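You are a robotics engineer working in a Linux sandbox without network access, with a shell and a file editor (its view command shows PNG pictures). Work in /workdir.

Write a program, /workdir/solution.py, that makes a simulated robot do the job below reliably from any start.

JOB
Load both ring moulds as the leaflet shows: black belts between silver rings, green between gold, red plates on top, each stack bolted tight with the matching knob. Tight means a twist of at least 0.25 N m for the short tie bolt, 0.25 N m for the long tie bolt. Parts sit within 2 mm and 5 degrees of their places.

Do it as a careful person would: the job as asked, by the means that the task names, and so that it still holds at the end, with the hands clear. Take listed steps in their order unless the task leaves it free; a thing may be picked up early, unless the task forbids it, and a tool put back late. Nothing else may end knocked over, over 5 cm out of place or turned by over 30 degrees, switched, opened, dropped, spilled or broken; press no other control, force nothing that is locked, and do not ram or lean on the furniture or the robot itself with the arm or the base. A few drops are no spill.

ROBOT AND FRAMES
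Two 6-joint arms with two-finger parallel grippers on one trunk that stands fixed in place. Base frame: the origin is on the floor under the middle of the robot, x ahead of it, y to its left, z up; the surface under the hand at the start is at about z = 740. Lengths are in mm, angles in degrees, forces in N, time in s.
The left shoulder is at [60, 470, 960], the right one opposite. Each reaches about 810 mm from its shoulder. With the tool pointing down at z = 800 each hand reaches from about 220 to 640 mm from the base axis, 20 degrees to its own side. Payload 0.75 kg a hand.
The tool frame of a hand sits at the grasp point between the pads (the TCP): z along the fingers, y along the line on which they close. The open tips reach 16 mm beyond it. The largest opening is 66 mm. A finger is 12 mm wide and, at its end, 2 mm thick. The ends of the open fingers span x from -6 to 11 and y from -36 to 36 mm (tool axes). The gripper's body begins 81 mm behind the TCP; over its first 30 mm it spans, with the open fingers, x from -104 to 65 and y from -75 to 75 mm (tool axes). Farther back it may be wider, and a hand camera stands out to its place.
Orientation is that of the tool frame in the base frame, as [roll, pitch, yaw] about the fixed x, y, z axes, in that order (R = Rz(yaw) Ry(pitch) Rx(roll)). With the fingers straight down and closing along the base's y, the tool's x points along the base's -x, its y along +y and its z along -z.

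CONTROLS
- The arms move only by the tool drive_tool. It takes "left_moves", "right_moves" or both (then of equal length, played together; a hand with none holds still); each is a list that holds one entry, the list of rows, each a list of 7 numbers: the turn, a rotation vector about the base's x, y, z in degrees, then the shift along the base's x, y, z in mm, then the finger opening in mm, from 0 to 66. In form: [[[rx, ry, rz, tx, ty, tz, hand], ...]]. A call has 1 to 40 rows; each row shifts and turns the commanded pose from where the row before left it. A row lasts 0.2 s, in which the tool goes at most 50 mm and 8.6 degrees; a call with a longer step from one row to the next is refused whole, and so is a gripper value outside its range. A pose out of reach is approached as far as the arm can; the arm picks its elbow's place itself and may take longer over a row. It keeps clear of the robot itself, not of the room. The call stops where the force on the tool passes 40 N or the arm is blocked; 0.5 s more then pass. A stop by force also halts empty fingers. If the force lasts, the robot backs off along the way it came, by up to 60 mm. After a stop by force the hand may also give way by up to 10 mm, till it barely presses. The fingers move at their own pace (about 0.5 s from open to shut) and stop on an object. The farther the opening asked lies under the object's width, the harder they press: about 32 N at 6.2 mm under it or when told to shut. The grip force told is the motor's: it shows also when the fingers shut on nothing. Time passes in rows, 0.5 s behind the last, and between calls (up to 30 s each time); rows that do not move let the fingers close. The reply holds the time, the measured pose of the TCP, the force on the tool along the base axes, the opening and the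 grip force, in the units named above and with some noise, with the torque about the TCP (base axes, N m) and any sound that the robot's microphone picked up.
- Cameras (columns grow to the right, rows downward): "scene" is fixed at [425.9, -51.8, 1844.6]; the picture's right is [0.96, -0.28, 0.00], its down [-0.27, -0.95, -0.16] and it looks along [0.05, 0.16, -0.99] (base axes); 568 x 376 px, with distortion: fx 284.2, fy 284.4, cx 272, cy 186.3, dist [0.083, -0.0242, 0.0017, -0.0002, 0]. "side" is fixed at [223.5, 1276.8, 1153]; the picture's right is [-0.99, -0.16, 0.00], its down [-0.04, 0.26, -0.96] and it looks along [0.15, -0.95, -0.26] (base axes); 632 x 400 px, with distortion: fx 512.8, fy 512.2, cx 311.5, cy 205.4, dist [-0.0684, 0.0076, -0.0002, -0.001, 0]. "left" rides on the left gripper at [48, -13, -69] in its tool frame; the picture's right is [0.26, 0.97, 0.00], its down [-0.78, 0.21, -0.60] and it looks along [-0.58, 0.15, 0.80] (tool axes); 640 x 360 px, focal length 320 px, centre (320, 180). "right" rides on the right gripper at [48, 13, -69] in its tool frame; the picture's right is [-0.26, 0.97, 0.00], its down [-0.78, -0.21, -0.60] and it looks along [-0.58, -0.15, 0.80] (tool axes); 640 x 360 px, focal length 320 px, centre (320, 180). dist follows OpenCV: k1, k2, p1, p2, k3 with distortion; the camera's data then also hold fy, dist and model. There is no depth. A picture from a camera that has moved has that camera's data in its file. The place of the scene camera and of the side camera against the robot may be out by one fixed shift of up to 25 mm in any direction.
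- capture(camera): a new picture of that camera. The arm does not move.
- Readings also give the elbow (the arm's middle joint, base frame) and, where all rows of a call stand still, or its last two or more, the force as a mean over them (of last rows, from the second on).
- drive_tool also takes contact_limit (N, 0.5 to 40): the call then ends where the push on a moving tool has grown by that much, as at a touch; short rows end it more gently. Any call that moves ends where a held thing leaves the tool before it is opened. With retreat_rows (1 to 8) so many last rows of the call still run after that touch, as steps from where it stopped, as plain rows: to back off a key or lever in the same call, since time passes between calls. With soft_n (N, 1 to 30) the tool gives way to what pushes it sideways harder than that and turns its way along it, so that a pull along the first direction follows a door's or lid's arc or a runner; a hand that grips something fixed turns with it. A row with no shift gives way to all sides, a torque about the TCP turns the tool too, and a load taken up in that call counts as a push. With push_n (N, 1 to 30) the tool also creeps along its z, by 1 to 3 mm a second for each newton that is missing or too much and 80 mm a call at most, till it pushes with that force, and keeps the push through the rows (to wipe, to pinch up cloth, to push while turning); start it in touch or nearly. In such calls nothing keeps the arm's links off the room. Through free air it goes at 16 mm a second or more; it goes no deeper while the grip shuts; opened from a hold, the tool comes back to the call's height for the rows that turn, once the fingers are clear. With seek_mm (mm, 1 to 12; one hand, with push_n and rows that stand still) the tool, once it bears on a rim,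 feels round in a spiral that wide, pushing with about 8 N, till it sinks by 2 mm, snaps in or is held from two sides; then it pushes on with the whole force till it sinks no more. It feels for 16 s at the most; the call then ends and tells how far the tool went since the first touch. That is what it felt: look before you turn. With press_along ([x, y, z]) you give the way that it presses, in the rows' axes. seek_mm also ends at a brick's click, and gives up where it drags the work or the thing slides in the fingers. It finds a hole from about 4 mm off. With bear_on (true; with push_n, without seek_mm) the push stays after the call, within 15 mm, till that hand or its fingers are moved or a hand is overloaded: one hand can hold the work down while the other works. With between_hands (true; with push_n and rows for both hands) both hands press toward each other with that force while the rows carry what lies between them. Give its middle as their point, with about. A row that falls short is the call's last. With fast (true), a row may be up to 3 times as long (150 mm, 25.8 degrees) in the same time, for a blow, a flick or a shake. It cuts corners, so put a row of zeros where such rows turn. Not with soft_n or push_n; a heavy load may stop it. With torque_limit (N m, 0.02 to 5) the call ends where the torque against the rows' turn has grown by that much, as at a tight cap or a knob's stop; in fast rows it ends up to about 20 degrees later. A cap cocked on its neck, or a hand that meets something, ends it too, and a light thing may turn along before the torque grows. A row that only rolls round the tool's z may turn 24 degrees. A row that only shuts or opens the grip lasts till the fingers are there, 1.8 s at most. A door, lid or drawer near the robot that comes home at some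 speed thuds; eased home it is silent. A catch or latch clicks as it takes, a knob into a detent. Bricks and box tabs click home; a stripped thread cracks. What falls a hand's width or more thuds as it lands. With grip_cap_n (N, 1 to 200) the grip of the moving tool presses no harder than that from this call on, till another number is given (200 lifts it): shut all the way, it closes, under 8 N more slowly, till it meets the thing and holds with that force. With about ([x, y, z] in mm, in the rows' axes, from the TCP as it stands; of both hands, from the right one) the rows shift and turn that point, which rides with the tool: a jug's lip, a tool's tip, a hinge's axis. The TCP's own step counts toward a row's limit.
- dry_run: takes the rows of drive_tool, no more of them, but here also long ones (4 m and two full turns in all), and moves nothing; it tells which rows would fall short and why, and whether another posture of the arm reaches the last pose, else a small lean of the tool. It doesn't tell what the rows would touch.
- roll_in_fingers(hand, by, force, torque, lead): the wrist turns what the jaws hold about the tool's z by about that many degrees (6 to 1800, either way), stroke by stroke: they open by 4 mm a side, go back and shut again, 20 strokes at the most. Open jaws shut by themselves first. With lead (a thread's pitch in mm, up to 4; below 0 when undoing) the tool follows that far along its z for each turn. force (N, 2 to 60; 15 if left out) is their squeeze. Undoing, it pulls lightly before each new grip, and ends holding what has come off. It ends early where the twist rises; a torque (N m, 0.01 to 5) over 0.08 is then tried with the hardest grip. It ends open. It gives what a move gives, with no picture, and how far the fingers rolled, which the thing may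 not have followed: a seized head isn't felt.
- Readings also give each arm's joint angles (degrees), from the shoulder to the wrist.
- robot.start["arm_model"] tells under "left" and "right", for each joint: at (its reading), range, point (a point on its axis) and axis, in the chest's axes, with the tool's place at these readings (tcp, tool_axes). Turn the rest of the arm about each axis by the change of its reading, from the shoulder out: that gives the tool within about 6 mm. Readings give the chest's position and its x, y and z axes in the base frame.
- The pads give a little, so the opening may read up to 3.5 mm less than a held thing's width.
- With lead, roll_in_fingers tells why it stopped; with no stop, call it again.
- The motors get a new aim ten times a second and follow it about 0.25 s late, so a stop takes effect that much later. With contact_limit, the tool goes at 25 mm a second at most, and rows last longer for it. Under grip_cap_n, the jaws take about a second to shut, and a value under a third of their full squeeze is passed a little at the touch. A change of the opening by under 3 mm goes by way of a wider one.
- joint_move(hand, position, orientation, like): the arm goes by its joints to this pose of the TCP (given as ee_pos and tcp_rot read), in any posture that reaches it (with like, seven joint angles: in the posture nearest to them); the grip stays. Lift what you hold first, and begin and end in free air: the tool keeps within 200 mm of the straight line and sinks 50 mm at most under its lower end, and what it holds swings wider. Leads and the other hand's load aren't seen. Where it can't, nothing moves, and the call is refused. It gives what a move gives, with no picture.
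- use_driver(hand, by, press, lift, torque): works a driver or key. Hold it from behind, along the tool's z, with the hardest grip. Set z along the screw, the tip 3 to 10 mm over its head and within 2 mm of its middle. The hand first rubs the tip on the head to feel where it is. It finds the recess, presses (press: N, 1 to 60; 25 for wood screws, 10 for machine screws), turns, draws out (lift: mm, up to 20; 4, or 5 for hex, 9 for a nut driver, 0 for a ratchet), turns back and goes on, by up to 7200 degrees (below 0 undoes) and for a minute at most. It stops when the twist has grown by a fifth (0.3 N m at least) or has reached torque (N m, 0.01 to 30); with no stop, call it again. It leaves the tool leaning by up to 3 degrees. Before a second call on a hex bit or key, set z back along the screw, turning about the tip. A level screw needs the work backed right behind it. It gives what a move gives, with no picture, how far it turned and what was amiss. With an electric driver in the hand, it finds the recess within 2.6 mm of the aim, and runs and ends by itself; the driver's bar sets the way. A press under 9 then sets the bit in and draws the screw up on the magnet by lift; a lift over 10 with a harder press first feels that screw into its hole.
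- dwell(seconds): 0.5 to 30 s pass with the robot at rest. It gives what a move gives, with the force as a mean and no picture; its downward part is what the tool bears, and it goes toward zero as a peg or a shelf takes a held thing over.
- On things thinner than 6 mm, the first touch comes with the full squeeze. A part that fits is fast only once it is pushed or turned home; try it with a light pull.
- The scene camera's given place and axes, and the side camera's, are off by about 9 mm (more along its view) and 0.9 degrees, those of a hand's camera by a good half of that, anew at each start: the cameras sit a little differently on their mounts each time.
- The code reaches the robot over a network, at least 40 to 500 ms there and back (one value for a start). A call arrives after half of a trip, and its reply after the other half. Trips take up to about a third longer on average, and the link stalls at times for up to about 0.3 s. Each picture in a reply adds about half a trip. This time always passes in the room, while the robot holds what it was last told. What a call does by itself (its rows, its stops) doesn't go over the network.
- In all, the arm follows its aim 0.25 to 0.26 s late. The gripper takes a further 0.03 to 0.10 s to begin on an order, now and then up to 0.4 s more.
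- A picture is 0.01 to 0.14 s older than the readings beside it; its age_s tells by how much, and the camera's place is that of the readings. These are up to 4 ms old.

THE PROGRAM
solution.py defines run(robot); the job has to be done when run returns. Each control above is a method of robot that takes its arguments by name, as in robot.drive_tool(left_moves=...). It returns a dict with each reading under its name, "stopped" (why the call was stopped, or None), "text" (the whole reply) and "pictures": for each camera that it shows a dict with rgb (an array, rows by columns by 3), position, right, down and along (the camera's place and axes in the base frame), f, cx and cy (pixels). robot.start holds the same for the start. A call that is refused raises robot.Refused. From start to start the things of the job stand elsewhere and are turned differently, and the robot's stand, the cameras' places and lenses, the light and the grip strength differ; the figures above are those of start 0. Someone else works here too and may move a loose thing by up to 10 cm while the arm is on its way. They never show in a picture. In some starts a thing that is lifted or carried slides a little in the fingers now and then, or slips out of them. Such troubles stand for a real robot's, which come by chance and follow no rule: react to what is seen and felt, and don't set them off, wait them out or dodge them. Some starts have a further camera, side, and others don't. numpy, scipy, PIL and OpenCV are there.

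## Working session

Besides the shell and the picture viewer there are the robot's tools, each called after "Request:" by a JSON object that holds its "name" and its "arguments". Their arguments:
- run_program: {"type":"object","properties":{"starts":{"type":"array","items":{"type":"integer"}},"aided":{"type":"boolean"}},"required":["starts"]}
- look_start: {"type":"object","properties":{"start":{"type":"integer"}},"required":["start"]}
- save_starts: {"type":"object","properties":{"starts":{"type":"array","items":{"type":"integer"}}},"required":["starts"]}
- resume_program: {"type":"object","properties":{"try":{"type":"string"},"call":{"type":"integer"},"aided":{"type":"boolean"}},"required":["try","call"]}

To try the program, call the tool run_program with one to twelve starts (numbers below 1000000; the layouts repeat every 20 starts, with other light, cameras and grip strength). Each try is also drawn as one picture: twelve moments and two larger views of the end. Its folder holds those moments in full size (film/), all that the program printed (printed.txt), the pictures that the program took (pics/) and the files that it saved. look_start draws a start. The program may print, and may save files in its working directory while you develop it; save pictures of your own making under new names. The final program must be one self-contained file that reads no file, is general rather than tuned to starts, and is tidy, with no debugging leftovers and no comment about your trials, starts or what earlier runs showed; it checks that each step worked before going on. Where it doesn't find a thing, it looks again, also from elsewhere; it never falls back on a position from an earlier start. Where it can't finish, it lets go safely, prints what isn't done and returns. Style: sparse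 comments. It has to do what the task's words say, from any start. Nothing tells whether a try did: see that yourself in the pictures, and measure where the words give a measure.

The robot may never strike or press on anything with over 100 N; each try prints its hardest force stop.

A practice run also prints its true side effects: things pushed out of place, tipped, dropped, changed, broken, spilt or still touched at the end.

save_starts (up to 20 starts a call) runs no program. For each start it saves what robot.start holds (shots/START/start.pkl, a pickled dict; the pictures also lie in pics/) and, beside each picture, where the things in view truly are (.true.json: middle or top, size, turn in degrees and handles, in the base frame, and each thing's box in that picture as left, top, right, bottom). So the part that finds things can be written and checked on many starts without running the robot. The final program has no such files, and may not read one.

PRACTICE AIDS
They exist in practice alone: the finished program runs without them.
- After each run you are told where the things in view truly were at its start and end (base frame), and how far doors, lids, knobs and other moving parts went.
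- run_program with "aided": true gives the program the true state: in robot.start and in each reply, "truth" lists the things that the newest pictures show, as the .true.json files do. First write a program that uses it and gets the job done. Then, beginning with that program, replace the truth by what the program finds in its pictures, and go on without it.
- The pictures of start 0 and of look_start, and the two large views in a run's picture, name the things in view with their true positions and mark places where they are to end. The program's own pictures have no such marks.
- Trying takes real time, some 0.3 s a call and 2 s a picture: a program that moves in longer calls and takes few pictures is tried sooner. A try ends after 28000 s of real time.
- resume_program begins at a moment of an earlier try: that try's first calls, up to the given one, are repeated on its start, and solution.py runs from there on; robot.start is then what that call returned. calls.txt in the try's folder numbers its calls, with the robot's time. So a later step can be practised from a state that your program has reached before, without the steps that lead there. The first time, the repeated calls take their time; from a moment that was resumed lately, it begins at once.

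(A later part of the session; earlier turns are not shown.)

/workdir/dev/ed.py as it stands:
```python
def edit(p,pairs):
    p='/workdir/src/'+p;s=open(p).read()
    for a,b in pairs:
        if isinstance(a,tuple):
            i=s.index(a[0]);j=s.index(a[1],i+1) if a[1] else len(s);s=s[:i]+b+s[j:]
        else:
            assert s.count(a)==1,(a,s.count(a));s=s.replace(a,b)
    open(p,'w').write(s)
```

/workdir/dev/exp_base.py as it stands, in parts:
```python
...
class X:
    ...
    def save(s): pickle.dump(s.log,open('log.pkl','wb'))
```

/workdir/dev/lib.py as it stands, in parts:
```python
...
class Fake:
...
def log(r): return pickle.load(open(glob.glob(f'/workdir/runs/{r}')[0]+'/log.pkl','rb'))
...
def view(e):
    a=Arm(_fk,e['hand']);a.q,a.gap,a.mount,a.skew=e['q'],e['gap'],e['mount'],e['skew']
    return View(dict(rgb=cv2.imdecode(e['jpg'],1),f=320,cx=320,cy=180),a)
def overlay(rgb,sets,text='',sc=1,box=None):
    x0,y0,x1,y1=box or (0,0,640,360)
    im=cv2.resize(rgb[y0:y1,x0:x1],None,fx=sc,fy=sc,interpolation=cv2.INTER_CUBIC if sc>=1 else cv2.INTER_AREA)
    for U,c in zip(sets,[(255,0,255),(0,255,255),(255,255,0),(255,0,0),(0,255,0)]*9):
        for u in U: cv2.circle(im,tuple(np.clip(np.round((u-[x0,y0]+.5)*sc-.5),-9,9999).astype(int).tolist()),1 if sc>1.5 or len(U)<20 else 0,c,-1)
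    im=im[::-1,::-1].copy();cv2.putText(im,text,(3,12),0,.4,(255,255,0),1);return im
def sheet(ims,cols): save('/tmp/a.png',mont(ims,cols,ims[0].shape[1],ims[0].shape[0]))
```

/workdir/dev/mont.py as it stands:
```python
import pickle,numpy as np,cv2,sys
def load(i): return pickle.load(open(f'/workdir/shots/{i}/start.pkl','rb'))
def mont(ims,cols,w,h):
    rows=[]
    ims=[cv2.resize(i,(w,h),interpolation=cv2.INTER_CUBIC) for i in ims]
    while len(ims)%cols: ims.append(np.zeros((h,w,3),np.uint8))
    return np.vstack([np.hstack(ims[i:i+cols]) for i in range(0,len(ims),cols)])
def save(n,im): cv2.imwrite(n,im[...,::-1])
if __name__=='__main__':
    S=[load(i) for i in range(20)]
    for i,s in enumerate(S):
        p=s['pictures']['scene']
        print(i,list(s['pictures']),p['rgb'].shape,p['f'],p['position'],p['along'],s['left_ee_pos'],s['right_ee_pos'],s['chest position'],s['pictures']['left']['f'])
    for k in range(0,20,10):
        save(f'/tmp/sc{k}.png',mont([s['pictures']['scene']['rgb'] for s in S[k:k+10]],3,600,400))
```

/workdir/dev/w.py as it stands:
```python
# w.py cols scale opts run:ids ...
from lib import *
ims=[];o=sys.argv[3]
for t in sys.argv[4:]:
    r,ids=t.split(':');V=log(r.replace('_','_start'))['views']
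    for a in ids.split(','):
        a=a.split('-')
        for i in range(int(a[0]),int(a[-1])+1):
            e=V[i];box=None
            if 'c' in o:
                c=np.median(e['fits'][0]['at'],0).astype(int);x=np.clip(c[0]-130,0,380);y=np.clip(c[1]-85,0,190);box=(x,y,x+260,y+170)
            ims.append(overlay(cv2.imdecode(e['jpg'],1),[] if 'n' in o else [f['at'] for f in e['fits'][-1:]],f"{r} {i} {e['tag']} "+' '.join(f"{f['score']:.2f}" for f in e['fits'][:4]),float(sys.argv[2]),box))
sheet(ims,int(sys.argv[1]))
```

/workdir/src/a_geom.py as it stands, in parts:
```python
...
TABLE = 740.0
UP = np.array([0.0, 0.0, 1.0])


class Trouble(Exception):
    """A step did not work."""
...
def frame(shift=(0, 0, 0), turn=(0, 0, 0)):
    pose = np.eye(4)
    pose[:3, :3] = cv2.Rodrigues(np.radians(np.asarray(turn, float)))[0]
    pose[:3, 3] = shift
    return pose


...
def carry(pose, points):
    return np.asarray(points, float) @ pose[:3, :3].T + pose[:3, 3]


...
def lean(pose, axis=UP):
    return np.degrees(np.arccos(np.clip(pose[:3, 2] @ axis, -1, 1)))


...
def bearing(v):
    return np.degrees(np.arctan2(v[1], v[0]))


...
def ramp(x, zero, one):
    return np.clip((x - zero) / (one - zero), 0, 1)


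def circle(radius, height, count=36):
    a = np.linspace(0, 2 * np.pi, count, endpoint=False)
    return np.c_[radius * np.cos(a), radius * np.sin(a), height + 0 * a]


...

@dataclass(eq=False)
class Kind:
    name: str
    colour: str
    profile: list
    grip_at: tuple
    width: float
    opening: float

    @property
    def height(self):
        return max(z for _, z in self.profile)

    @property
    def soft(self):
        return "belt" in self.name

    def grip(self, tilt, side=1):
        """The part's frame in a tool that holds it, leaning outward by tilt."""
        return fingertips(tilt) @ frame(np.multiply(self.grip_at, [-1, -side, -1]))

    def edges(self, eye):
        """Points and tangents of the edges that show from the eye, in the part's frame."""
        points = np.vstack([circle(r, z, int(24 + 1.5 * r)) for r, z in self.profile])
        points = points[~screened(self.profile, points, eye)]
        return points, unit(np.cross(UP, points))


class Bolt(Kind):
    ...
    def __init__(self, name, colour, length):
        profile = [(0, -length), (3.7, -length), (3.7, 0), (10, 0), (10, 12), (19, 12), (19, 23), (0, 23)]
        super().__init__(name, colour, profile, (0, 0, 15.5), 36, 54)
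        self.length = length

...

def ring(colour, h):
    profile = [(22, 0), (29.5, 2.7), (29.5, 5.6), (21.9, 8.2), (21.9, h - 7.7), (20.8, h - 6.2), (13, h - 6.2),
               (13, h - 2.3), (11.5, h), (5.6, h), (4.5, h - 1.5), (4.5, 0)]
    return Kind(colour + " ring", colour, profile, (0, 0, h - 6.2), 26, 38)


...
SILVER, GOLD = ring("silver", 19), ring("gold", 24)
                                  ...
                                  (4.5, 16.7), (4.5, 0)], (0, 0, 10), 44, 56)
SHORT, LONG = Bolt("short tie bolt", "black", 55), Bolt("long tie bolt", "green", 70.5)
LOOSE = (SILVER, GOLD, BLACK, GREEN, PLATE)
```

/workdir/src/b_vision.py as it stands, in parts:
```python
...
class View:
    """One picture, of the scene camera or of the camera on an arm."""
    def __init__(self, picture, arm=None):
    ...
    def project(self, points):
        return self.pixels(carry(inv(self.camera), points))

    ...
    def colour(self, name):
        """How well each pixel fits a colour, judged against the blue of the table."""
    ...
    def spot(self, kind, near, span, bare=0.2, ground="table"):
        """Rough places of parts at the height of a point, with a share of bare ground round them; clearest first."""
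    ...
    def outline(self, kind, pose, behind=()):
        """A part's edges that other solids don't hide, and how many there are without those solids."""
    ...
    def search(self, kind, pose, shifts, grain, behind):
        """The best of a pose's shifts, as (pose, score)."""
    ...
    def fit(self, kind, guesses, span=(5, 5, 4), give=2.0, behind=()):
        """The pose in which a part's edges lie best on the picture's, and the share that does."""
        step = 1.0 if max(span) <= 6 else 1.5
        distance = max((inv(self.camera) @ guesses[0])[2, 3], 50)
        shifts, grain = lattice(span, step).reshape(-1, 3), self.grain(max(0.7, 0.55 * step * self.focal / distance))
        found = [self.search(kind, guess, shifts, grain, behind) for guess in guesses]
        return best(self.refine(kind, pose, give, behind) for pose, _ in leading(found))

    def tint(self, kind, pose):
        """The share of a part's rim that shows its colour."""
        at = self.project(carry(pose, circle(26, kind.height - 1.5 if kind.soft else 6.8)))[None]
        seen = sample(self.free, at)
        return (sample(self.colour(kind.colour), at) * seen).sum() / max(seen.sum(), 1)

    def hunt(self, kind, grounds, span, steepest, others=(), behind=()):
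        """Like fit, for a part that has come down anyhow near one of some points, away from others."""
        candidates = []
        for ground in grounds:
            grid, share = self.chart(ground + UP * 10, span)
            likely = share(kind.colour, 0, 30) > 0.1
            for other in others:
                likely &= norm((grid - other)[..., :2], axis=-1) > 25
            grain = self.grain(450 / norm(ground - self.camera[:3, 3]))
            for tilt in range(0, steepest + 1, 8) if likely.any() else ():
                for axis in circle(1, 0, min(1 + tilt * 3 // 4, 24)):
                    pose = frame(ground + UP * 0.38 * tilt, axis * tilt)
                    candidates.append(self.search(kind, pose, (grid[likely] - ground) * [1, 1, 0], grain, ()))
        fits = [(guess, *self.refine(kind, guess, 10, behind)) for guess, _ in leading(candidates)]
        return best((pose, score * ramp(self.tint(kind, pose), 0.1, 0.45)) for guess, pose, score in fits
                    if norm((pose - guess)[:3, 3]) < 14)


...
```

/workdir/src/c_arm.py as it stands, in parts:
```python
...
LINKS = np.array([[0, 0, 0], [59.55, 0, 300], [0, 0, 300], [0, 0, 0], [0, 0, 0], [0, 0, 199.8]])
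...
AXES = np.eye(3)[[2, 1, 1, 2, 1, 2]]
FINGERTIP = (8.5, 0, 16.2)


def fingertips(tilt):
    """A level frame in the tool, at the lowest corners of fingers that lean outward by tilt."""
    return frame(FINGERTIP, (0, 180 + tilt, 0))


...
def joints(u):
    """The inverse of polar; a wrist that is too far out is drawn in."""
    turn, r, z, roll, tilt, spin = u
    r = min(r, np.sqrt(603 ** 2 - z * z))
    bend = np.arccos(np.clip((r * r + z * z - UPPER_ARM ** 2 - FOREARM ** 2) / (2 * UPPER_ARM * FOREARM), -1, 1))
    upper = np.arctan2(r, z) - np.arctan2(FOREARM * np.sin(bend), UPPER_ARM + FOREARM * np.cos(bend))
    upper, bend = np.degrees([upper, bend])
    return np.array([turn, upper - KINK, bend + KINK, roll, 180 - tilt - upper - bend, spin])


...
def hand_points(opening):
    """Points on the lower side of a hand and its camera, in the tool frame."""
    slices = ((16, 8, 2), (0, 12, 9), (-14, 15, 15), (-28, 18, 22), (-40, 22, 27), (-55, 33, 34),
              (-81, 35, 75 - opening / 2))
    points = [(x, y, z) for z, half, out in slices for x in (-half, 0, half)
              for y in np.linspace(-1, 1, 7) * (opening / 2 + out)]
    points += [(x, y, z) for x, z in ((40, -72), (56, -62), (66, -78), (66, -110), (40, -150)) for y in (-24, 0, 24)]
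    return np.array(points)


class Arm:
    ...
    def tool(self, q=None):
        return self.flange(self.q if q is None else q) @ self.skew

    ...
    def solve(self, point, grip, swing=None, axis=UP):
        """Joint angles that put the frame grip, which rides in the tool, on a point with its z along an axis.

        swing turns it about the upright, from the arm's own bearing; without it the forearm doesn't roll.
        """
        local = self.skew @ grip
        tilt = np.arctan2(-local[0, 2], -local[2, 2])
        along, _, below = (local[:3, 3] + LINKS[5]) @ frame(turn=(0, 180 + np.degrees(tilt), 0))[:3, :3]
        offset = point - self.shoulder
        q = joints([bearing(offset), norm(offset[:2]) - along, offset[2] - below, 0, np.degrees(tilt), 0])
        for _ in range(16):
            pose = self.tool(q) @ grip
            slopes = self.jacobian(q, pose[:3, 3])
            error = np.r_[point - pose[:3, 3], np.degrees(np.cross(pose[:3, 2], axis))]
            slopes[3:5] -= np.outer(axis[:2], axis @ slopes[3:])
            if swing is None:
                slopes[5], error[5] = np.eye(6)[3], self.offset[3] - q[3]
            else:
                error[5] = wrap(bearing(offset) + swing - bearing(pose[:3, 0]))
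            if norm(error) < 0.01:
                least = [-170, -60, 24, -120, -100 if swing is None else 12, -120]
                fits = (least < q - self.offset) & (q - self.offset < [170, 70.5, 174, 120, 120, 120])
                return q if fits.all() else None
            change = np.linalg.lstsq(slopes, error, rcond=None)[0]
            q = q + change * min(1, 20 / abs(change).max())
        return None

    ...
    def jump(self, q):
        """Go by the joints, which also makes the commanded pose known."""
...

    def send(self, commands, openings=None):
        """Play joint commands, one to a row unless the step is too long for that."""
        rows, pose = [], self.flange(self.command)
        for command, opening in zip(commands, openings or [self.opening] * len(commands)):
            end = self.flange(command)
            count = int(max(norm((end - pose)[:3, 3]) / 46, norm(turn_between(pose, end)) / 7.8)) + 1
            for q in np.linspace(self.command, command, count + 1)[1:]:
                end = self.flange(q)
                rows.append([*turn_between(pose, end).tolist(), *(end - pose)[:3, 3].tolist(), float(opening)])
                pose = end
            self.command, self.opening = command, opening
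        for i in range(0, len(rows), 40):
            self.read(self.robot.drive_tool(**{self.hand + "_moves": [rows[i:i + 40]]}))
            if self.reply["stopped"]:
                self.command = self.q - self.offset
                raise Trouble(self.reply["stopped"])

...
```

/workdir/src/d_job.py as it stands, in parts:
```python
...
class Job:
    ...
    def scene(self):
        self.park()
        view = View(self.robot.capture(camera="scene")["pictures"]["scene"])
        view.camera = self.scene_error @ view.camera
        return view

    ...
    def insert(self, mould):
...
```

```bash
cd /workdir; for d in runs/017_* runs/021_* runs/024_* runs/025_*; do grep -n "left the tool" $d/dbg.txt | cut -d: -f1 | while read n; do echo "== $d $n"; sed -n "$((n-4)),$((n+7))p" $d/dbg.txt | cut -c1-210 | grep -vE "^[0-9]+ [a-z]+\["; done; done
```

```text
== runs/021_start0 56
left pick silver ring [357.4 -83.4 740.2] tilt 24 cost 0.0 None t 185.5
   v37 silver ring [356.9 -83.2 739.7] d [-0.5  0.3 -0.5] lean [-0.1  0.1] sc 0.81
   settle [356.9 -83.2 740. ] miss [0.7 0.3 0.8] calls 4
   gap 25.2 31.8
TROUBLE stopped in row 12 (left hand): the held thing left the tool; the commanded pose is now the measured one
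RETRY [474.2  27.1 792.6]
   v38 hunt silver ring [459.8  13.7 746. ] lean [-17.    0.1] sc 0.69 tint 1.0
   v39 silver ring [458.9  13.2 746. ] d [-0.9 -0.5 -0. ] lean [-17.1   0.2] sc 0.81
left pick silver ring [458.9  13.2 746. ] tilt 24 cost 0.0 None t 222.2
   v40 silver ring [458.9  12.5 746.2] d [ 0.1 -0.6  0.2] lean [-17.1   0.2] sc 0.81
   settle [458.9  12.5 746.5] miss [0.1 0.4 0.8] calls 2
== runs/021_start3 202
right pick black belt [544.4 -42.6 788.6] tilt 24 cost 0.0 None t 622.0
   v82 black belt [544.3 -42.3 789. ] d [-0.1  0.3  0.4] lean [-1.7 -4.2] sc 0.75
   settle [544.3 -42.3 789.3] miss [ 1.4 -0.3  2.8] calls 6
   gap 4.5 26.6
TROUBLE stopped in row 10 (right hand): the held thing left the tool; the commanded pose is now the measured one
RETRY [417.2  -6.  785.2]
   v83 hunt black belt [390.2  -7.4 737.7] lean [-0.3  0.5] sc 0.93 tint 1.0
   v84 black belt [381.1 -17.5 739. ] d [ -9.2 -10.1   1.3] lean [-0.1  0. ] sc 0.91
left pick black belt [381.1 -17.5 739. ] tilt 36 cost 0.0 None t 660.1
   v85 black belt [380.5 -16.8 739.5] d [-0.6  0.7  0.5] lean [0. 0.] sc 0.82
   settle [380.5 -16.8 739.8] miss [-0.6 -0.6 -1.5] calls 6
== runs/021_start3 328
right pick green belt [394.1   4.6 738.3] tilt 24 cost 0.0 None t 1063.4
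   v122 green belt [394.2   4.5 738.3] d [ 0.1 -0.2 -0. ] lean [0.1 0.4] sc 0.96
   settle [394.2   4.5 738.6] miss [ 0.9 -0.9  0.5] calls 2
   gap 5.0 25.4
TROUBLE stopped in row 16 (right hand): the held thing left the tool; the commanded pose is now the measured one
   v123 gold ring [ 544.5 -151.3  808.8] d [-0.4  0.2 -0.1] lean [ 0.1 -0. ] sc 0.82
   v123 green belt [ 548.6 -149.9  808.1] d [ 4.2  1.4 -6.4] lean [-0.3  0.4] sc 0.09
   tint 0.0
cpu 44.57
== runs/024_start1 40
   v31 black belt [550.6  62.3 760.2] d [ 1.1 -0.5 -1.1] lean [1.3 0.9] sc 0.48
   v31 hunt black belt [550.4  62.6 761.1] lean [0.1 0.3] sc 0.71 tint 1.0
R A tilt 24 far -1 v 32 [-0.3 -0.   0.3] ok
   settle [549.4  62.8 761.3] miss [ 0.8 -0.1  1. ] calls 2
TROUBLE stopped in row 4 (left hand): the held thing left the tool; the commanded pose is now the measured one
   v32 black belt [442.4  85.  739. ] d [ 2.4  3.  -1. ] lean [0.1 0.1] sc 0.97
left pick black belt [442.4  85.  739. ] tilt 24 cost 0.0 None t 167.8
   v33 black belt [442.7  84.8 739.5] d [ 0.3 -0.2  0.5] lean [ 0.1 -0. ] sc 0.93
   settle [442.7  84.8 739.8] miss [-1.3  0.5  0. ] calls 3
   gap 4.9 26.6
   v34 black belt [550.6  64.5 788.4] d [ 0.9 -0.5 -0.8] lean [ 0.  -0.1] sc 0.69
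== runs/024_start2 41
   v31 black belt [540.3  50.7 761.8] d [ 0.3 -0.   0.6] lean [0.  0.1] sc 0.8
   v31 hunt black belt [540.3  50.7 761.8] lean [-0.   0.1] sc 0.79 tint 1.0
R A tilt 24 far -1 v 32 [-0.6 -0.6  0.3] ok
   settle [540.1  50.8 761.3] miss [-0.6 -0.4 -0.6] calls 1
TROUBLE stopped in row 4 (left hand): the held thing left the tool; the commanded pose is now the measured one
   v32 black belt [422.8  68.8 739.3] d [12.8 -7.2 -0.7] lean [ 0.1 -0. ] sc 0.97
left pick black belt [422.8  68.8 739.3] tilt 24 cost 0.0 None t 157.8
   v33 black belt [422.5  69.5 739.5] d [-0.3  0.7  0.1] lean [-0.  -0.2] sc 0.43
   settle [422.5  69.5 739.8] miss [ 0.2 -1.   0.1] calls 1
   gap 4.9 33.2
   v34 black belt [542.5  49.2 790.1] d [ 1.2 -0.7  0.3] lean [-0.2 -0.1] sc 0.29
== runs/025_start14 62
left pick silver ring [395.1   0.2 739.7] tilt 24 cost 0.0 None t 193.5
   v39 silver ring [395.1   0.5 740. ] d [0.  0.3 0.3] lean [-0.  0.] sc 0.82
   settle [395.1   0.5 740.3] miss [-0.4  1.2 -0.1] calls 1
   gap 25.2 33.4
TROUBLE stopped in row 8 (left hand): the held thing left the tool; the commanded pose is now the measured one
RETRY [405.9   4.4 783.2]
   v40 silver ring [491.   60.7 761.2] d [-4.7  3.6 -7.1] lean [ 1.3 -0.6] sc 0.34
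   v41 hunt silver ring [394.8   1.9 739.5] lean [-0.3  0.1] sc 0.75 tint 0.87
   v42 silver ring [394.4   2.1 739.8] d [-0.4  0.1  0.3] lean [-0.1 -0. ] sc 0.87
left pick silver ring [394.4   2.1 739.8] tilt 24 cost 0.0 None t 224.6
   v43 silver ring [394.3   2.3 740. ] d [-0.1  0.3  0.2] lean [-0.  0.] sc 0.81
== runs/025_start14 184
right pick silver ring [ 528.3 -159.6  739.9] tilt 24 cost 0.0 None t 546.2
   v86 silver ring [ 528.6 -159.9  740.3] d [ 0.2 -0.3  0.4] lean [0.  0.1] sc 0.82
   settle [ 528.6 -159.9  740.6] miss [-0.  -0.2  0.3] calls 2
   gap 25.2 33.1
TROUBLE stopped in row 11 (right hand): the held thing left the tool; the commanded pose is now the measured one
RETRY [460.9 -71.9 822.5]
   v87 hunt silver ring [ 458.7 -124.9  748. ] lean [-15.8  -8.1] sc 0.36 tint 0.98
   v87 hunt silver ring [505.  -62.2 823.5] lean [ 28.6 -13.5] sc 0.15 tint 0.42
   v88 hunt silver ring [ 457.4 -124.5  748.7] lean [ -4.4 -14.6] sc 0.42 tint 0.89
   v88 hunt silver ring [461.7 -22.  822.6] lean [-11.6  21. ] sc 0.04 tint 0.16
   v89 hunt silver ring [ 447.2 -122.6  760.6] lean [-12.2   2.1] sc 0.33 tint 0.59
   v89 hunt silver ring [492.  -64.9 829.1] lean [33. -6.] sc 0.45 tint 1.0
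== runs/025_start2 429
   v176 short tie bolt [539.4  51.6 823.7] d [-0.1  0.  -0.3] lean [-0.   0.1] sc 0.86
   settle [539.4  51.6 823.7] miss [ 7.1 -3.   6.7] calls 3
   v177 short tie bolt [539.1  51.7 823.9] d [-0.3  0.1  0.2] lean [-0.2  0.1] sc 0.68
   settle [539.1  51.7 823.9] miss [ 7.5 -2.9  6.3] calls 3
FAILED stopped in row 10 (left hand): the held thing left the tool; the commanded pose is now the measured one
cpu 44.89
== runs/025_start3 156
left pick green belt [569.2  71.7 739.2] tilt 24 cost 0.0 None t 492.0
   v75 green belt [568.4  71.8 739.6] d [-0.8  0.1  0.4] lean [0. 0.] sc 0.87
   settle [568.4  71.8 739.9] miss [ 1.3 -0.2  2.3] calls 6
   gap 4.8 26.0
TROUBLE stopped in row 13 (left hand): the held thing left the tool; the commanded pose is now the measured one
RETRY [406.3   5.6 774.4]
   v76 hunt green belt [464.2  54.1 764.4] lean [ 38.3 -18.4] sc 0.32 tint 0.5
   v77 hunt green belt [495.1  47.1 755.9] lean [-15.6  23.7] sc 0.27 tint 0.58
   v78 hunt green belt [484.   37.5 766.6] lean [ 19.7 -39. ] sc 0.13 tint 0.35
   v79 hunt green belt [491.7  28.1 756.5] lean [33.6 18.1] sc 0.29 tint 0.68
   v80 hunt green belt [482.7  16.2 771.5] lean [21.4 38.3] sc 0.27 tint 0.55
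   v81 hunt green belt [478.6  38.8 759.3] lean [42.5  0.7] sc 0.45 tint 0.61
== runs/025_start6 144
right pick gold ring [ 433.6 -339.8  739.8] tilt 24 cost 0.0 None t 467.8
   v70 gold ring [ 433.4 -339.7  740.3] d [-0.2  0.1  0.5] lean [0.3 0.1] sc 0.79
   settle [ 433.4 -339.7  740.6] miss [ 1.2 -0.7  0.6] calls 1
   gap 25.2 33.0
TROUBLE stopped in row 13 (right hand): the held thing left the tool; the commanded pose is now the measured one
RETRY [ 495.1 -153.   781.5]
   v71 gold ring [492.8  -5.6 785.2] d [-0.9 -1.  -5.6] lean [-1.9 -1.6] sc 0.24
   v72 hunt gold ring [ 491.4 -165.6  740.9] lean [ 5.8 -2.7] sc 0.72 tint 1.0
   v73 gold ring [ 491.2 -165.5  741.9] d [-0.2  0.1  1. ] lean [ 6.  -2.3] sc 0.83
right pick gold ring [ 491.2 -165.5  741.9] tilt 24 cost 0.0 None t 499.9
   v74 gold ring [ 491.3 -165.6  742.2] d [ 0.1 -0.1  0.3] lean [ 5.8 -2.4] sc 0.8
```

```bash
cd /workdir/dev
sed -n 190,232p ../runs/025_start14/dbg.txt | cut -c1-170; python3 w.py 3 0.75 n 025_14:87-89,91-93
```

```text
   v89 hunt silver ring [ 447.2 -122.6  760.6] lean [-12.2   2.1] sc 0.33 tint 0.59
   v89 hunt silver ring [492.  -64.9 829.1] lean [33. -6.] sc 0.45 tint 1.0
7 silver[492. -65.] silver[ 466. -134.] gold[ 456. -420.] black[ 648. -218.] green[550. 186.] red[438. 278.] red[322. 280.]
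free 574.8 [376.   4. 740.]
   v90 silver ring [495.5 -76.9 835.2] d [  3.5 -12.    6.2] lean [34.  -5.7] sc 0.24
TROUBLE the silver ring is not where it was
RETRY None
7 silver[492. -65.] silver[ 466. -134.] gold[ 456. -420.] black[ 648. -218.] green[550. 186.] red[438. 278.] red[322. 280.]
free 574.8 [376.   4. 740.]
   v91 silver ring [ 456.4 -126.3  735.5] d [-9.6  7.7 -4.5] lean [0.9 0.8] sc 0.25
TROUBLE the silver ring is not where it was
RETRY None
7 silver[492. -65.] silver[ 466. -134.] gold[ 456. -420.] black[ 648. -218.] green[550. 186.] red[438. 278.] red[322. 280.]
free 574.8 [376.   4. 740.]
   v92 silver ring [490.9 -78.1 838.9] d [ -1.1 -13.2   9.8] lean [35.7 -5.6] sc 0.28
TROUBLE the silver ring is not where it was
RETRY None
7 silver[492. -65.] silver[ 466. -134.] gold[ 456. -420.] black[ 648. -218.] green[550. 186.] red[438. 278.] red[322. 280.]
free 574.8 [376.   4. 740.]
   v93 silver ring [ 456.4 -125.7  735.4] d [-9.6  8.3 -4.6] lean [1.2 0.8] sc 0.27
TROUBLE the silver ring is not where it was
RETRY None
7 silver[492. -65.] silver[ 466. -134.] gold[ 456. -420.] black[ 648. -218.] green[550. 186.] red[438. 278.] red[322. 280.]
7 silver[492. -65.] silver[ 466. -134.] gold[ 456. -420.] black[ 648. -218.] green[550. 186.] red[438. 278.] red[322. 280.]
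free 574.8 [376.   4. 740.]
   v100 silver ring [489.7 -79.1 839.4] d [ -2.3 -14.2  10.4] lean [36.1 -5.5] sc 0.31
TROUBLE the silver ring is not where it was
RETRY None
7 silver[492. -65.] silver[ 466. -134.] gold[ 456. -420.] black[ 648. -218.] green[550. 186.] red[438. 278.] red[322. 280.]
7 silver[492. -65.] silver[ 466. -134.] gold[ 456. -420.] black[ 648. -218.] green[550. 186.] red[438. 278.] red[322. 280.]
free 574.8 [376.   4. 740.]
   v107 silver ring [ 452.6 -129.5  739.6] d [-13.4   4.5  -0.4] lean [ 1.1 -0.1] sc 0.23
TROUBLE the silver ring is not where it was
RETRY None
7 silver[492. -65.] silver[ 466. -134.] gold[ 456. -420.] black[ 648. -218.] green[550. 186.] red[438. 278.] red[322. 280.]
7 silver[492. -65.] silver[ 466. -134.] gold[ 456. -420.] black[ 648. -218.] green[550. 186.] red[438. 278.] red[322. 280.]
free 574.8 [376.   4. 740.]
   v114 silver ring [495.2 -76.2 835.8] d [  3.2 -11.3   6.7] lean [33.8 -5.8] sc 0.23
TROUBLE the silver ring is not where it was
RETRY None
7 silver[492. -65.] silver[ 466. -134.] gold[ 456. -420.] black[ 648. -218.] green[550. 186.] red[438. 278.] red[322. 280.]
7 silver[492. -65.] silver[ 466. -134.] gold[ 456. -420.] black[ 648. -218.] green[550. 186.] red[438. 278.] red[322. 280.]
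free 574.8 [376.   4. 740.]
```

View /tmp/a.png

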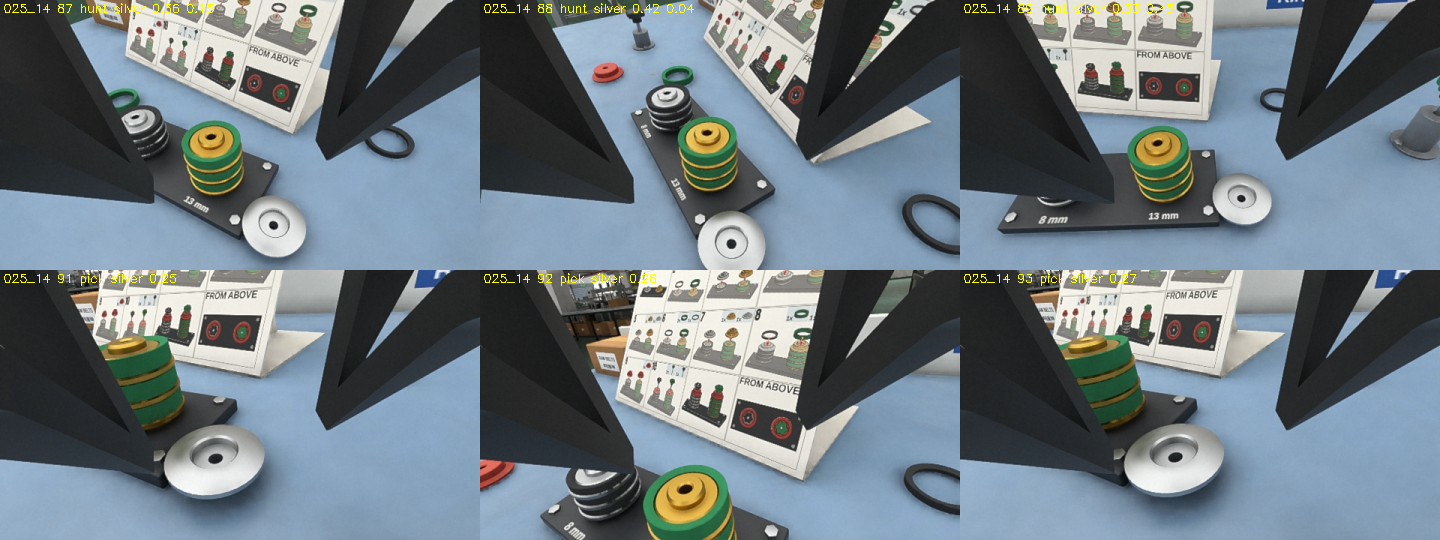

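```bash
cd /workdir/dev; cat > t1.py <<'E'
from lib import *
V=log('025_start14')['views']
def up(kind,r=13.3,d=6.7,keep22=True):
    h=kind.height
    prof=[(a,h-z) for a,z in kind.profile[:-1]]+[(4.5,h-d),(r,h-d),(r,h)]
    return Kind('up',kind.colour,prof,(0,0,0),59,66)
ims=[]
for i in (87,88,89,91,93,107):
    v=view(V[i]);out=[]
    for r,d in ((13.3,6.7),(13.6,6.7),(14,6.7),(13.3,7.5),(13.6,7.5),(13.3,6)):
        k=up(SILVER,r,d)
        p,s=v.fit(k,[frame([463,-131,740])],(9,9,7),4)
        out.append(f'{s:.2f} {p[2,3]:.1f}')
    k=up(SILVER);p,s=v.fit(k,[frame([463,-131,740])],(9,9,7),4)
    print(i,out,p[:3,3],lean(p),v.tint(k,p),v.spot(k,np.array([463,-131,740.]),26))
    at=v.project(carry(p,v.outline(k,p)[0]));c=np.median(at,0).astype(int);x=np.clip(c[0]-80,0,480);y=np.clip(c[1]-60,0,240)
    if i in (88,91): ims+= [overlay(v.rgb,[at],'',4,(x,y,x+160,y+120))]
sheet(ims,2)
E
python3 t1.py
```

```text
87 ['0.70 740.2', '0.68 740.4', '0.61 740.7', '0.66 740.2', '0.67 740.4', '0.70 740.0'] [ 457.23 -125.26  740.21] 1.2801758486377097 0.99795383 [array([ 463., -125.,  740.])]
88 ['0.69 739.7', '0.66 739.9', '0.62 740.4', '0.66 739.7', '0.68 740.0', '0.70 739.6'] [ 457.04 -124.86  739.71] 1.8031492897755017 1.0 [array([ 459., -125.,  740.])]
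89 ['0.63 739.8', '0.61 739.9', '0.57 739.8', '0.59 739.9', '0.59 740.0', '0.64 739.7'] [ 457.6  -125.11  739.84] 1.0844263315771414 0.8266189 [array([ 463., -129.,  740.])]
91 ['0.59 740.0', '0.57 740.0', '0.58 740.1', '0.47 740.1', '0.51 740.1', '0.47 739.4'] [ 457.11 -125.03  739.98] 1.4352373583086608 0.56583756 [array([ 461., -121.,  740.])]
93 ['0.59 740.2', '0.58 740.2', '0.58 740.3', '0.49 740.3', '0.55 740.4', '0.50 740.1'] [ 456.95 -124.97  740.23] 1.3430507815041137 0.57468337 [array([ 461., -121.,  740.])]
107 ['0.60 740.1', '0.56 740.1', '0.54 740.2', '0.50 740.2', '0.51 740.2', '0.54 740.0'] [ 457.21 -125.17  740.09] 1.4239772814605571 0.5515851 [array([ 463., -123.,  740.])]
```

View /tmp/a.png

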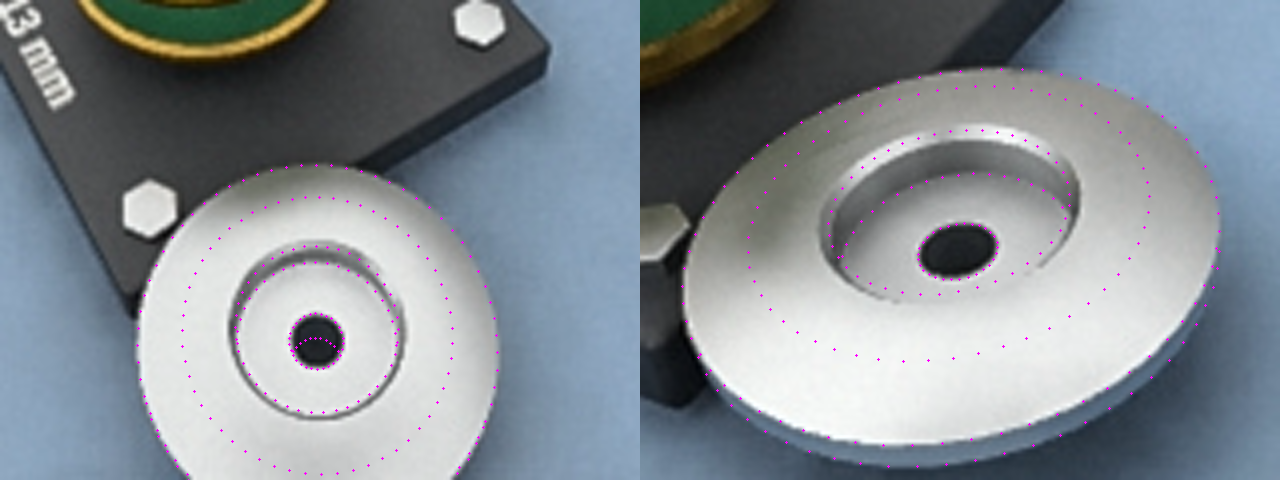

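```bash
cd /workdir/dev; cp -r ../src /workdir/dev/src_025; cat > /tmp/p1.py <<'E'
import sys;sys.path.insert(0,'/workdir/dev')
from ed import edit
edit('a_geom.py',[
(('@dataclass(eq=False)\nclass Kind:','    @property\n    def height'),'''@dataclass(eq=False)
class Kind:
    """A turned part. Its colour shows on the circle face; the tool's point pinch goes on its point grip_at."""
    name: str
    colour: str
    profile: list
    face: tuple
    grip_at: tuple
    width: float
    opening: float
    pinch: tuple = FINGERTIP
    leans: range = range(0, 49, 8)
    reverse: "Kind" = None

'''),
('return fingertips(tilt) @ frame(np.multiply','return frame(self.pinch, (0, 180 + tilt, 0)) @ frame(np.multiply'),
('''    def edges(self, eye):
        """Points and''','''    def falls(self):
        """Poses in which the part may come to rest on level ground."""
        for tilt in self.leans:
            lift = max(np.array(self.profile) @ [np.sin(np.radians(tilt)), -np.cos(np.radians(tilt))])
            for axis in circle(1, 0, min(1 + tilt * 3 // 4, 30)):
                yield frame(UP * lift, axis * tilt)

    def edges(self, eye):
        """Points and'''),
(('        super().__init__(name, colour, profile','    def edges(self, eye):\n        hoop'),'''        super().__init__(name, colour, profile, (12, 17), (0, 0, 15.5), 36, 54, (2.5, 0, 7), [LYING])
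        self.length = length

    def falls(self):
        return [pose @ frame(turn=UP * turn) for pose in super().falls() for turn in (0, 20, 40)]

'''),
('UP = np.array([0.0, 0.0, 1.0])\n','UP = np.array([0.0, 0.0, 1.0])\nFINGERTIP = (8.5, 0, 16.2)\nLYING = 79\n'),
(('def ring(colour, h):','SHORT, LONG ='),'''def disc(name, colour, hub, width, grip_height):
    """A ring or plate. It is held by its hub, or by its rim when it lies upside down."""
    body, h = [(29.5, 2.7), (29.5, 5.5), (21.9, 8.1), *hub], max(z for _, z in hub)
    kind = Kind(name, colour, [(22, 0), *body, (4.5, 0)], (26, 6.8), (0, 0, grip_height), width, width + 12)
    under = [(r, h - z) for r, z in [*body, (4.5, 6.7), (13.2, 6.7), (13.2, 1.1), (14.3, 0)]]
    kind.reverse = Kind("upturned " + name, colour, under, (26, h - 1.5), (0, 0, h - 4.1), 59, 66, (3.5, 0, 9),
                        reverse=kind)
    return kind


def ring(colour, h):
    hub = [(21.9, h - 7.7), (20.8, h - 6.2), (13, h - 6.2), (13, h - 2.3), (11.5, h), (5.6, h), (4.5, h - 1.5)]
    return disc(colour + " ring", colour, hub, 26, h - 6.2)


def belt(colour, h):
    profile = [(22.5, 2.2), (28.5, 0.5), (28.5, h - 0.5), (22.5, h - 2.1)]
    return Kind(colour + " belt", colour, profile, (26, h - 1.5), (0, 25.5, h - 5.5), 6, 16, leans=range(0, 91, 9))


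SILVER, GOLD = ring("silver", 19), ring("gold", 24)
BLACK, GREEN = belt("black", 8), belt("green", 13)
PLATE = disc("red plate", "red", [(22, 16.7), (21, 18), (5.7, 18), (4.5, 16.7)], 44, 10)
'''),
])
edit('b_vision.py',[
('circle(26, kind.height - 1.5 if kind.soft else 6.8)','circle(*kind.face)'),
("The share of a part's rim that","The share of a part's face that"),
(('            for tilt in range(0, steepest + 1, 8)','        fits = [(guess'),'''            candidates += [self.search(kind, frame(ground) @ pose, (grid[likely] - ground) * [1, 1, 0], grain, ())
                           for pose in kind.falls() if likely.any() and lean(pose) < steepest]
'''),
])
edit('c_arm.py',[
('FINGERTIP = (8.5, 0, 16.2)\n',''),
('603 ** 2','597 ** 2'),
('''    points += [(x, y, z) for x, z in ((40, -72), (56, -62), (66, -78), (66, -110), (40, -150)) for y in (-24, 0, 24)]
    return np.array(points)''','''    fittings = ((40, -72), (56, -62), (66, -78), (66, -110), (40, -150), (-70, -90), (-104, -90))
    return np.array(points + [(x, y, z) for x, z in fittings for y in (-24, 0, 24)])'''),
('Points on the lower side of a hand and its camera','Points on the front of a hand and its camera'),
(('        local = self.skew @ grip\n','        for _ in range(16):'),'''        local = self.skew @ grip
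        tilt, spin = np.degrees(np.arctan2([local[2, 0], local[0, 1]], [-local[2, 2], local[1, 1]]))
        along, _, below = (local[:3, 3] + LINKS[5]) @ local[:3, :3]
        offset = point - self.shoulder
        q = joints([bearing(offset), norm(offset[:2]) - along, offset[2] - below, 0, tilt, spin])
'''),
(('                least = [-170','                return q if fits'),'''                least = [-170, -60, 30, -120, -100 if swing is None else 12, -170]
                fits = (least < q - self.offset) & (q - self.offset < [170, 70.5, 162, 120, 120, 170])
'''),
('''    def send(self, commands, openings=None):''','''    def anchor(self, q=None):
        """Rows tell only steps, and their errors add up; so tell the pose outright again."""
        with suppress(self.robot.Refused):
            self.jump(self.q if q is None else q)

    def send(self, commands, openings=None, **limits):'''),
('[rows[i:i + 40]]}))','[rows[i:i + 40]]}, **limits))'),
])
E
python3 /tmp/p1.py; cat > t1.py <<'E'
from lib import *
a=Arm(_fk,'left') if False else Arm(Fake(),'left')
for spin in (0,40,-100,165):
  for tilt in (-35,0,24):
    q=joints([-30,450,0,0,tilt,spin]);T=a.tool(q);p=T[:3,3]
    grip=inv(T)@frame(p,UP*-30)
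    print(spin,tilt,a.solve(p,grip,0)-q)
V=log('025_start14')['views']
import time
for i in (87,88,89,91,93,107):
    v=view(V[i]);t=time.time()
    p,s=v.fit(SILVER.reverse,[frame([463,-131,740])],(9,9,7),4)
    p2,s2=v.hunt(SILVER.reverse,[np.array([460,-72,740.]),np.array([460,-72,751.])],80,99)
    print(i,p[:3,3],s,v.tint(SILVER.reverse,p),p2[:3,3],s2,time.time()-t)
E
python3 t1.py
```

```text
0 -35 [-0. -0.  0.  0.  0.  0.]
0 0 [ 0. -0. -0.  0.  0.  0.]
0 24 [-0. -0.  0.  0.  0.  0.]
40 -35 [-0. -0.  0.  0.  0.  0.]
40 0 [ 0. -0. -0.  0.  0.  0.]
40 24 [-0. -0.  0.  0.  0.  0.]
-100 -35 [-0. -0. -0.  0.  0.  0.]
-100 0 [ 0. -0.  0.  0.  0.  0.]
-100 24 [-0. -0.  0.  0.  0.  0.]
165 -35 [-0. -0.  0.  0.  0.  0.]
165 0 [ 0. -0.  0.  0.  0.  0.]
165 24 [-0. -0.  0.  0.  0.  0.]
87 [ 457.05 -125.37  740.56] 0.7877551020408163 0.9879887 [ 456.86 -125.33  740.7 ] 0.8 1.632685661315918
88 [ 456.93 -125.04  740.15] 0.7973180339940937 0.9090537 [ 457.12 -124.64  739.62] 0.8794622275424002 1.68723464012146
89 [ 457.59 -125.11  739.89] 0.7336065573770492 0.9389274 [ 457.09 -124.99  740.34] 0.757201646090535 1.7684884071350098
91 [ 457.03 -125.09  740.05] 0.8211686841649964 0.8523719 [ 457.04 -125.07  740.03] 0.8167743404232418 1.8147306442260742
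93 [ 456.92 -125.    740.24] 0.808695652173913 0.84630024 [ 456.97 -124.95  740.18] 0.8181818181818182 1.8387813568115234
107 [ 457.14 -125.24  740.15] 0.8296943231441049 0.85861737 [ 457.16 -125.22  740.13] 0.834061135371179 1.8434324264526367
```

```bash
cd /workdir/dev; ls ../runs/025_start14/pics | grep scene | head -40 | tr '\n' ' '; cat ../runs/025_start14/pics/$(ls ../runs/025_start14/pics | grep scene.json | head -1) | head -c 600; cat mont.py; python3 - <<'E'
import json,glob,numpy as np
for i in range(20):
    f=glob.glob(f'/workdir/shots/{i}/pics/*scene.true.json')
    T=json.load(open(f[0]));T=T if isinstance(T,list) else T.get('things',T)
    if i==0: print(T[0])
    P=np.array([t.get('middle',t.get('top')) for t in T])
    r=np.minimum(np.hypot(P[:,0]-60,P[:,1]-470),np.hypot(P[:,0]-60,P[:,1]+470))
    print(i,len(P),r.min().round(),r.max().round(),end=' | ')
E
```

```text
000_scene.json 000_scene.png 003_scene.json 003_scene.png 076_scene.json 076_scene.png 118_scene.json 118_scene.png 148_scene.json 148_scene.png 209_scene.json 209_scene.png 248_scene.json 248_scene.png 318_scene.json 318_scene.png 349_scene.json 349_scene.png 368_scene.json 368_scene.png 369_scene.json 369_scene.png 375_scene.json 375_scene.png 376_scene.json 376_scene.png 382_scene.json 382_scene.png 383_scene.json 383_scene.png 389_scene.json 389_scene.png 390_scene.json 390_scene.png 396_scene.json 396_scene.png 397_scene.json 397_scene.png 412_scene.json 412_scene.png {"position": [69.8, 26.0, 1802.1], "right": [0.0553, -0.9985, 0.0], "down": [-0.9533, -0.0528, -0.2973], "along": [0.2969, 0.0164, -0.9548], "f": 461.6, "cx": 272.0, "cy": 186.3, "fy": 462.0, "dist": [0.083, -0.0242, 0.0017, -0.0002, 0], "model": "radial", "age_s": 0.092}import pickle,numpy as np,cv2,sys
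def load(i): return pickle.load(open(f'/workdir/shots/{i}/start.pkl','rb'))
def mont(ims,cols,w,h):
    rows=[]
    ims=[cv2.resize(i,(w,h),interpolation=cv2.INTER_CUBIC) for i in ims]
    while len(ims)%cols: ims.append(np.zeros((h,w,3),np.uint8))
    return np.vstack([np.hstack(ims[i:i+cols]) for i in range(0,len(ims),cols)])
def save(n,im): cv2.imwrite(n,im[...,::-1])
if __name__=='__main__':
    S=[load(i) for i in range(20)]
    for i,s in enumerate(S):
        p=s['pictures']['scene']
        print(i,list(s['pictures']),p['rgb'].shape,p['f'],p['position'],p['along'],s['left_ee_pos'],s['right_ee_pos'],s['chest position'],s['pictures']['left']['f'])
    for k in range(0,20,10):
        save(f'/tmp/sc{k}.png',mont([s['pictures']['scene']['rgb'] for s in S[k:k+10]],3,600,400))
{'name': 'narrow raw belt', 'centre': [371.0, 432.0, 744.0], 'size': [57.0, 57.0, 8.0], 'yaw': -168.0, 'tilt': 0, 'foot_top_z': [740.0, 748.0], 'box': [216, 119, 231, 132]}Traceback (most recent call last):
  File "<stdin>", line 7, in <module>
IndexError: too many indices for array: array is 1-dimensional, but 2 were indexed
```

```bash
cd /workdir/dev; python3 - <<'E'
import json,glob,numpy as np
for i in range(20):
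    f=glob.glob(f'/workdir/shots/{i}/pics/*scene.true.json')
    T=json.load(open(f[0]));T=T if isinstance(T,list) else T.get('things',T)
    P=np.array([t['centre'] for t in T])
    r=np.minimum(np.hypot(P[:,0]-60,P[:,1]-470),np.hypot(P[:,0]-60,P[:,1]+470))
    print(i,len(P),r.min().round(),r.max().round(),end=' | ')
E
cat > t1.py <<'E'
from lib import *
import json
ims=[]
for r,upto in (('025_start14',9),('025_start3',30),('025_start6',30),('025_start19',30),('025_start2',30),('025_start11',30)):
    F=sorted(glob.glob(f'/workdir/runs/{r}/pics/*_scene.png'),key=lambda f:int(f.split('/')[-1].split('_')[0]))[1:upto]
    bare=0
    for f in F:
        p=json.load(open(f[:-3]+'json'));p['rgb']=cv2.imread(f)[...,::-1];v=View(p)
        bare=np.maximum(bare,v.colour('table'))
    new=ramp(bare-v.colour('table'),.4,.8)
    im=v.rgb.copy();im[...,0]=np.maximum(im[...,0],255*new);im[...,2]=np.maximum(im[...,2],255*new);im[...,1]=im[...,1]*(1-new)
    ims.append(im)
save('/tmp/a.png',mont(ims,3,500,332))
E
python3 t1.py
```

```text
0 16 313.0 666.0 | 1 16 316.0 641.0 | 2 16 331.0 607.0 | 3 16 334.0 662.0 | 4 16 332.0 670.0 | 5 16 334.0 687.0 | 6 16 276.0 639.0 | 7 16 278.0 630.0 | 8 16 223.0 567.0 | 9 16 373.0 702.0 | 10 16 316.0 725.0 | 11 16 288.0 616.0 | 12 16 283.0 644.0 | 13 16 288.0 627.0 | 14 16 281.0 638.0 | 15 16 284.0 677.0 | 16 16 350.0 634.0 | 17 16 349.0 685.0 | 18 16 335.0 654.0 | 19 16 389.0 692.0 | 
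```

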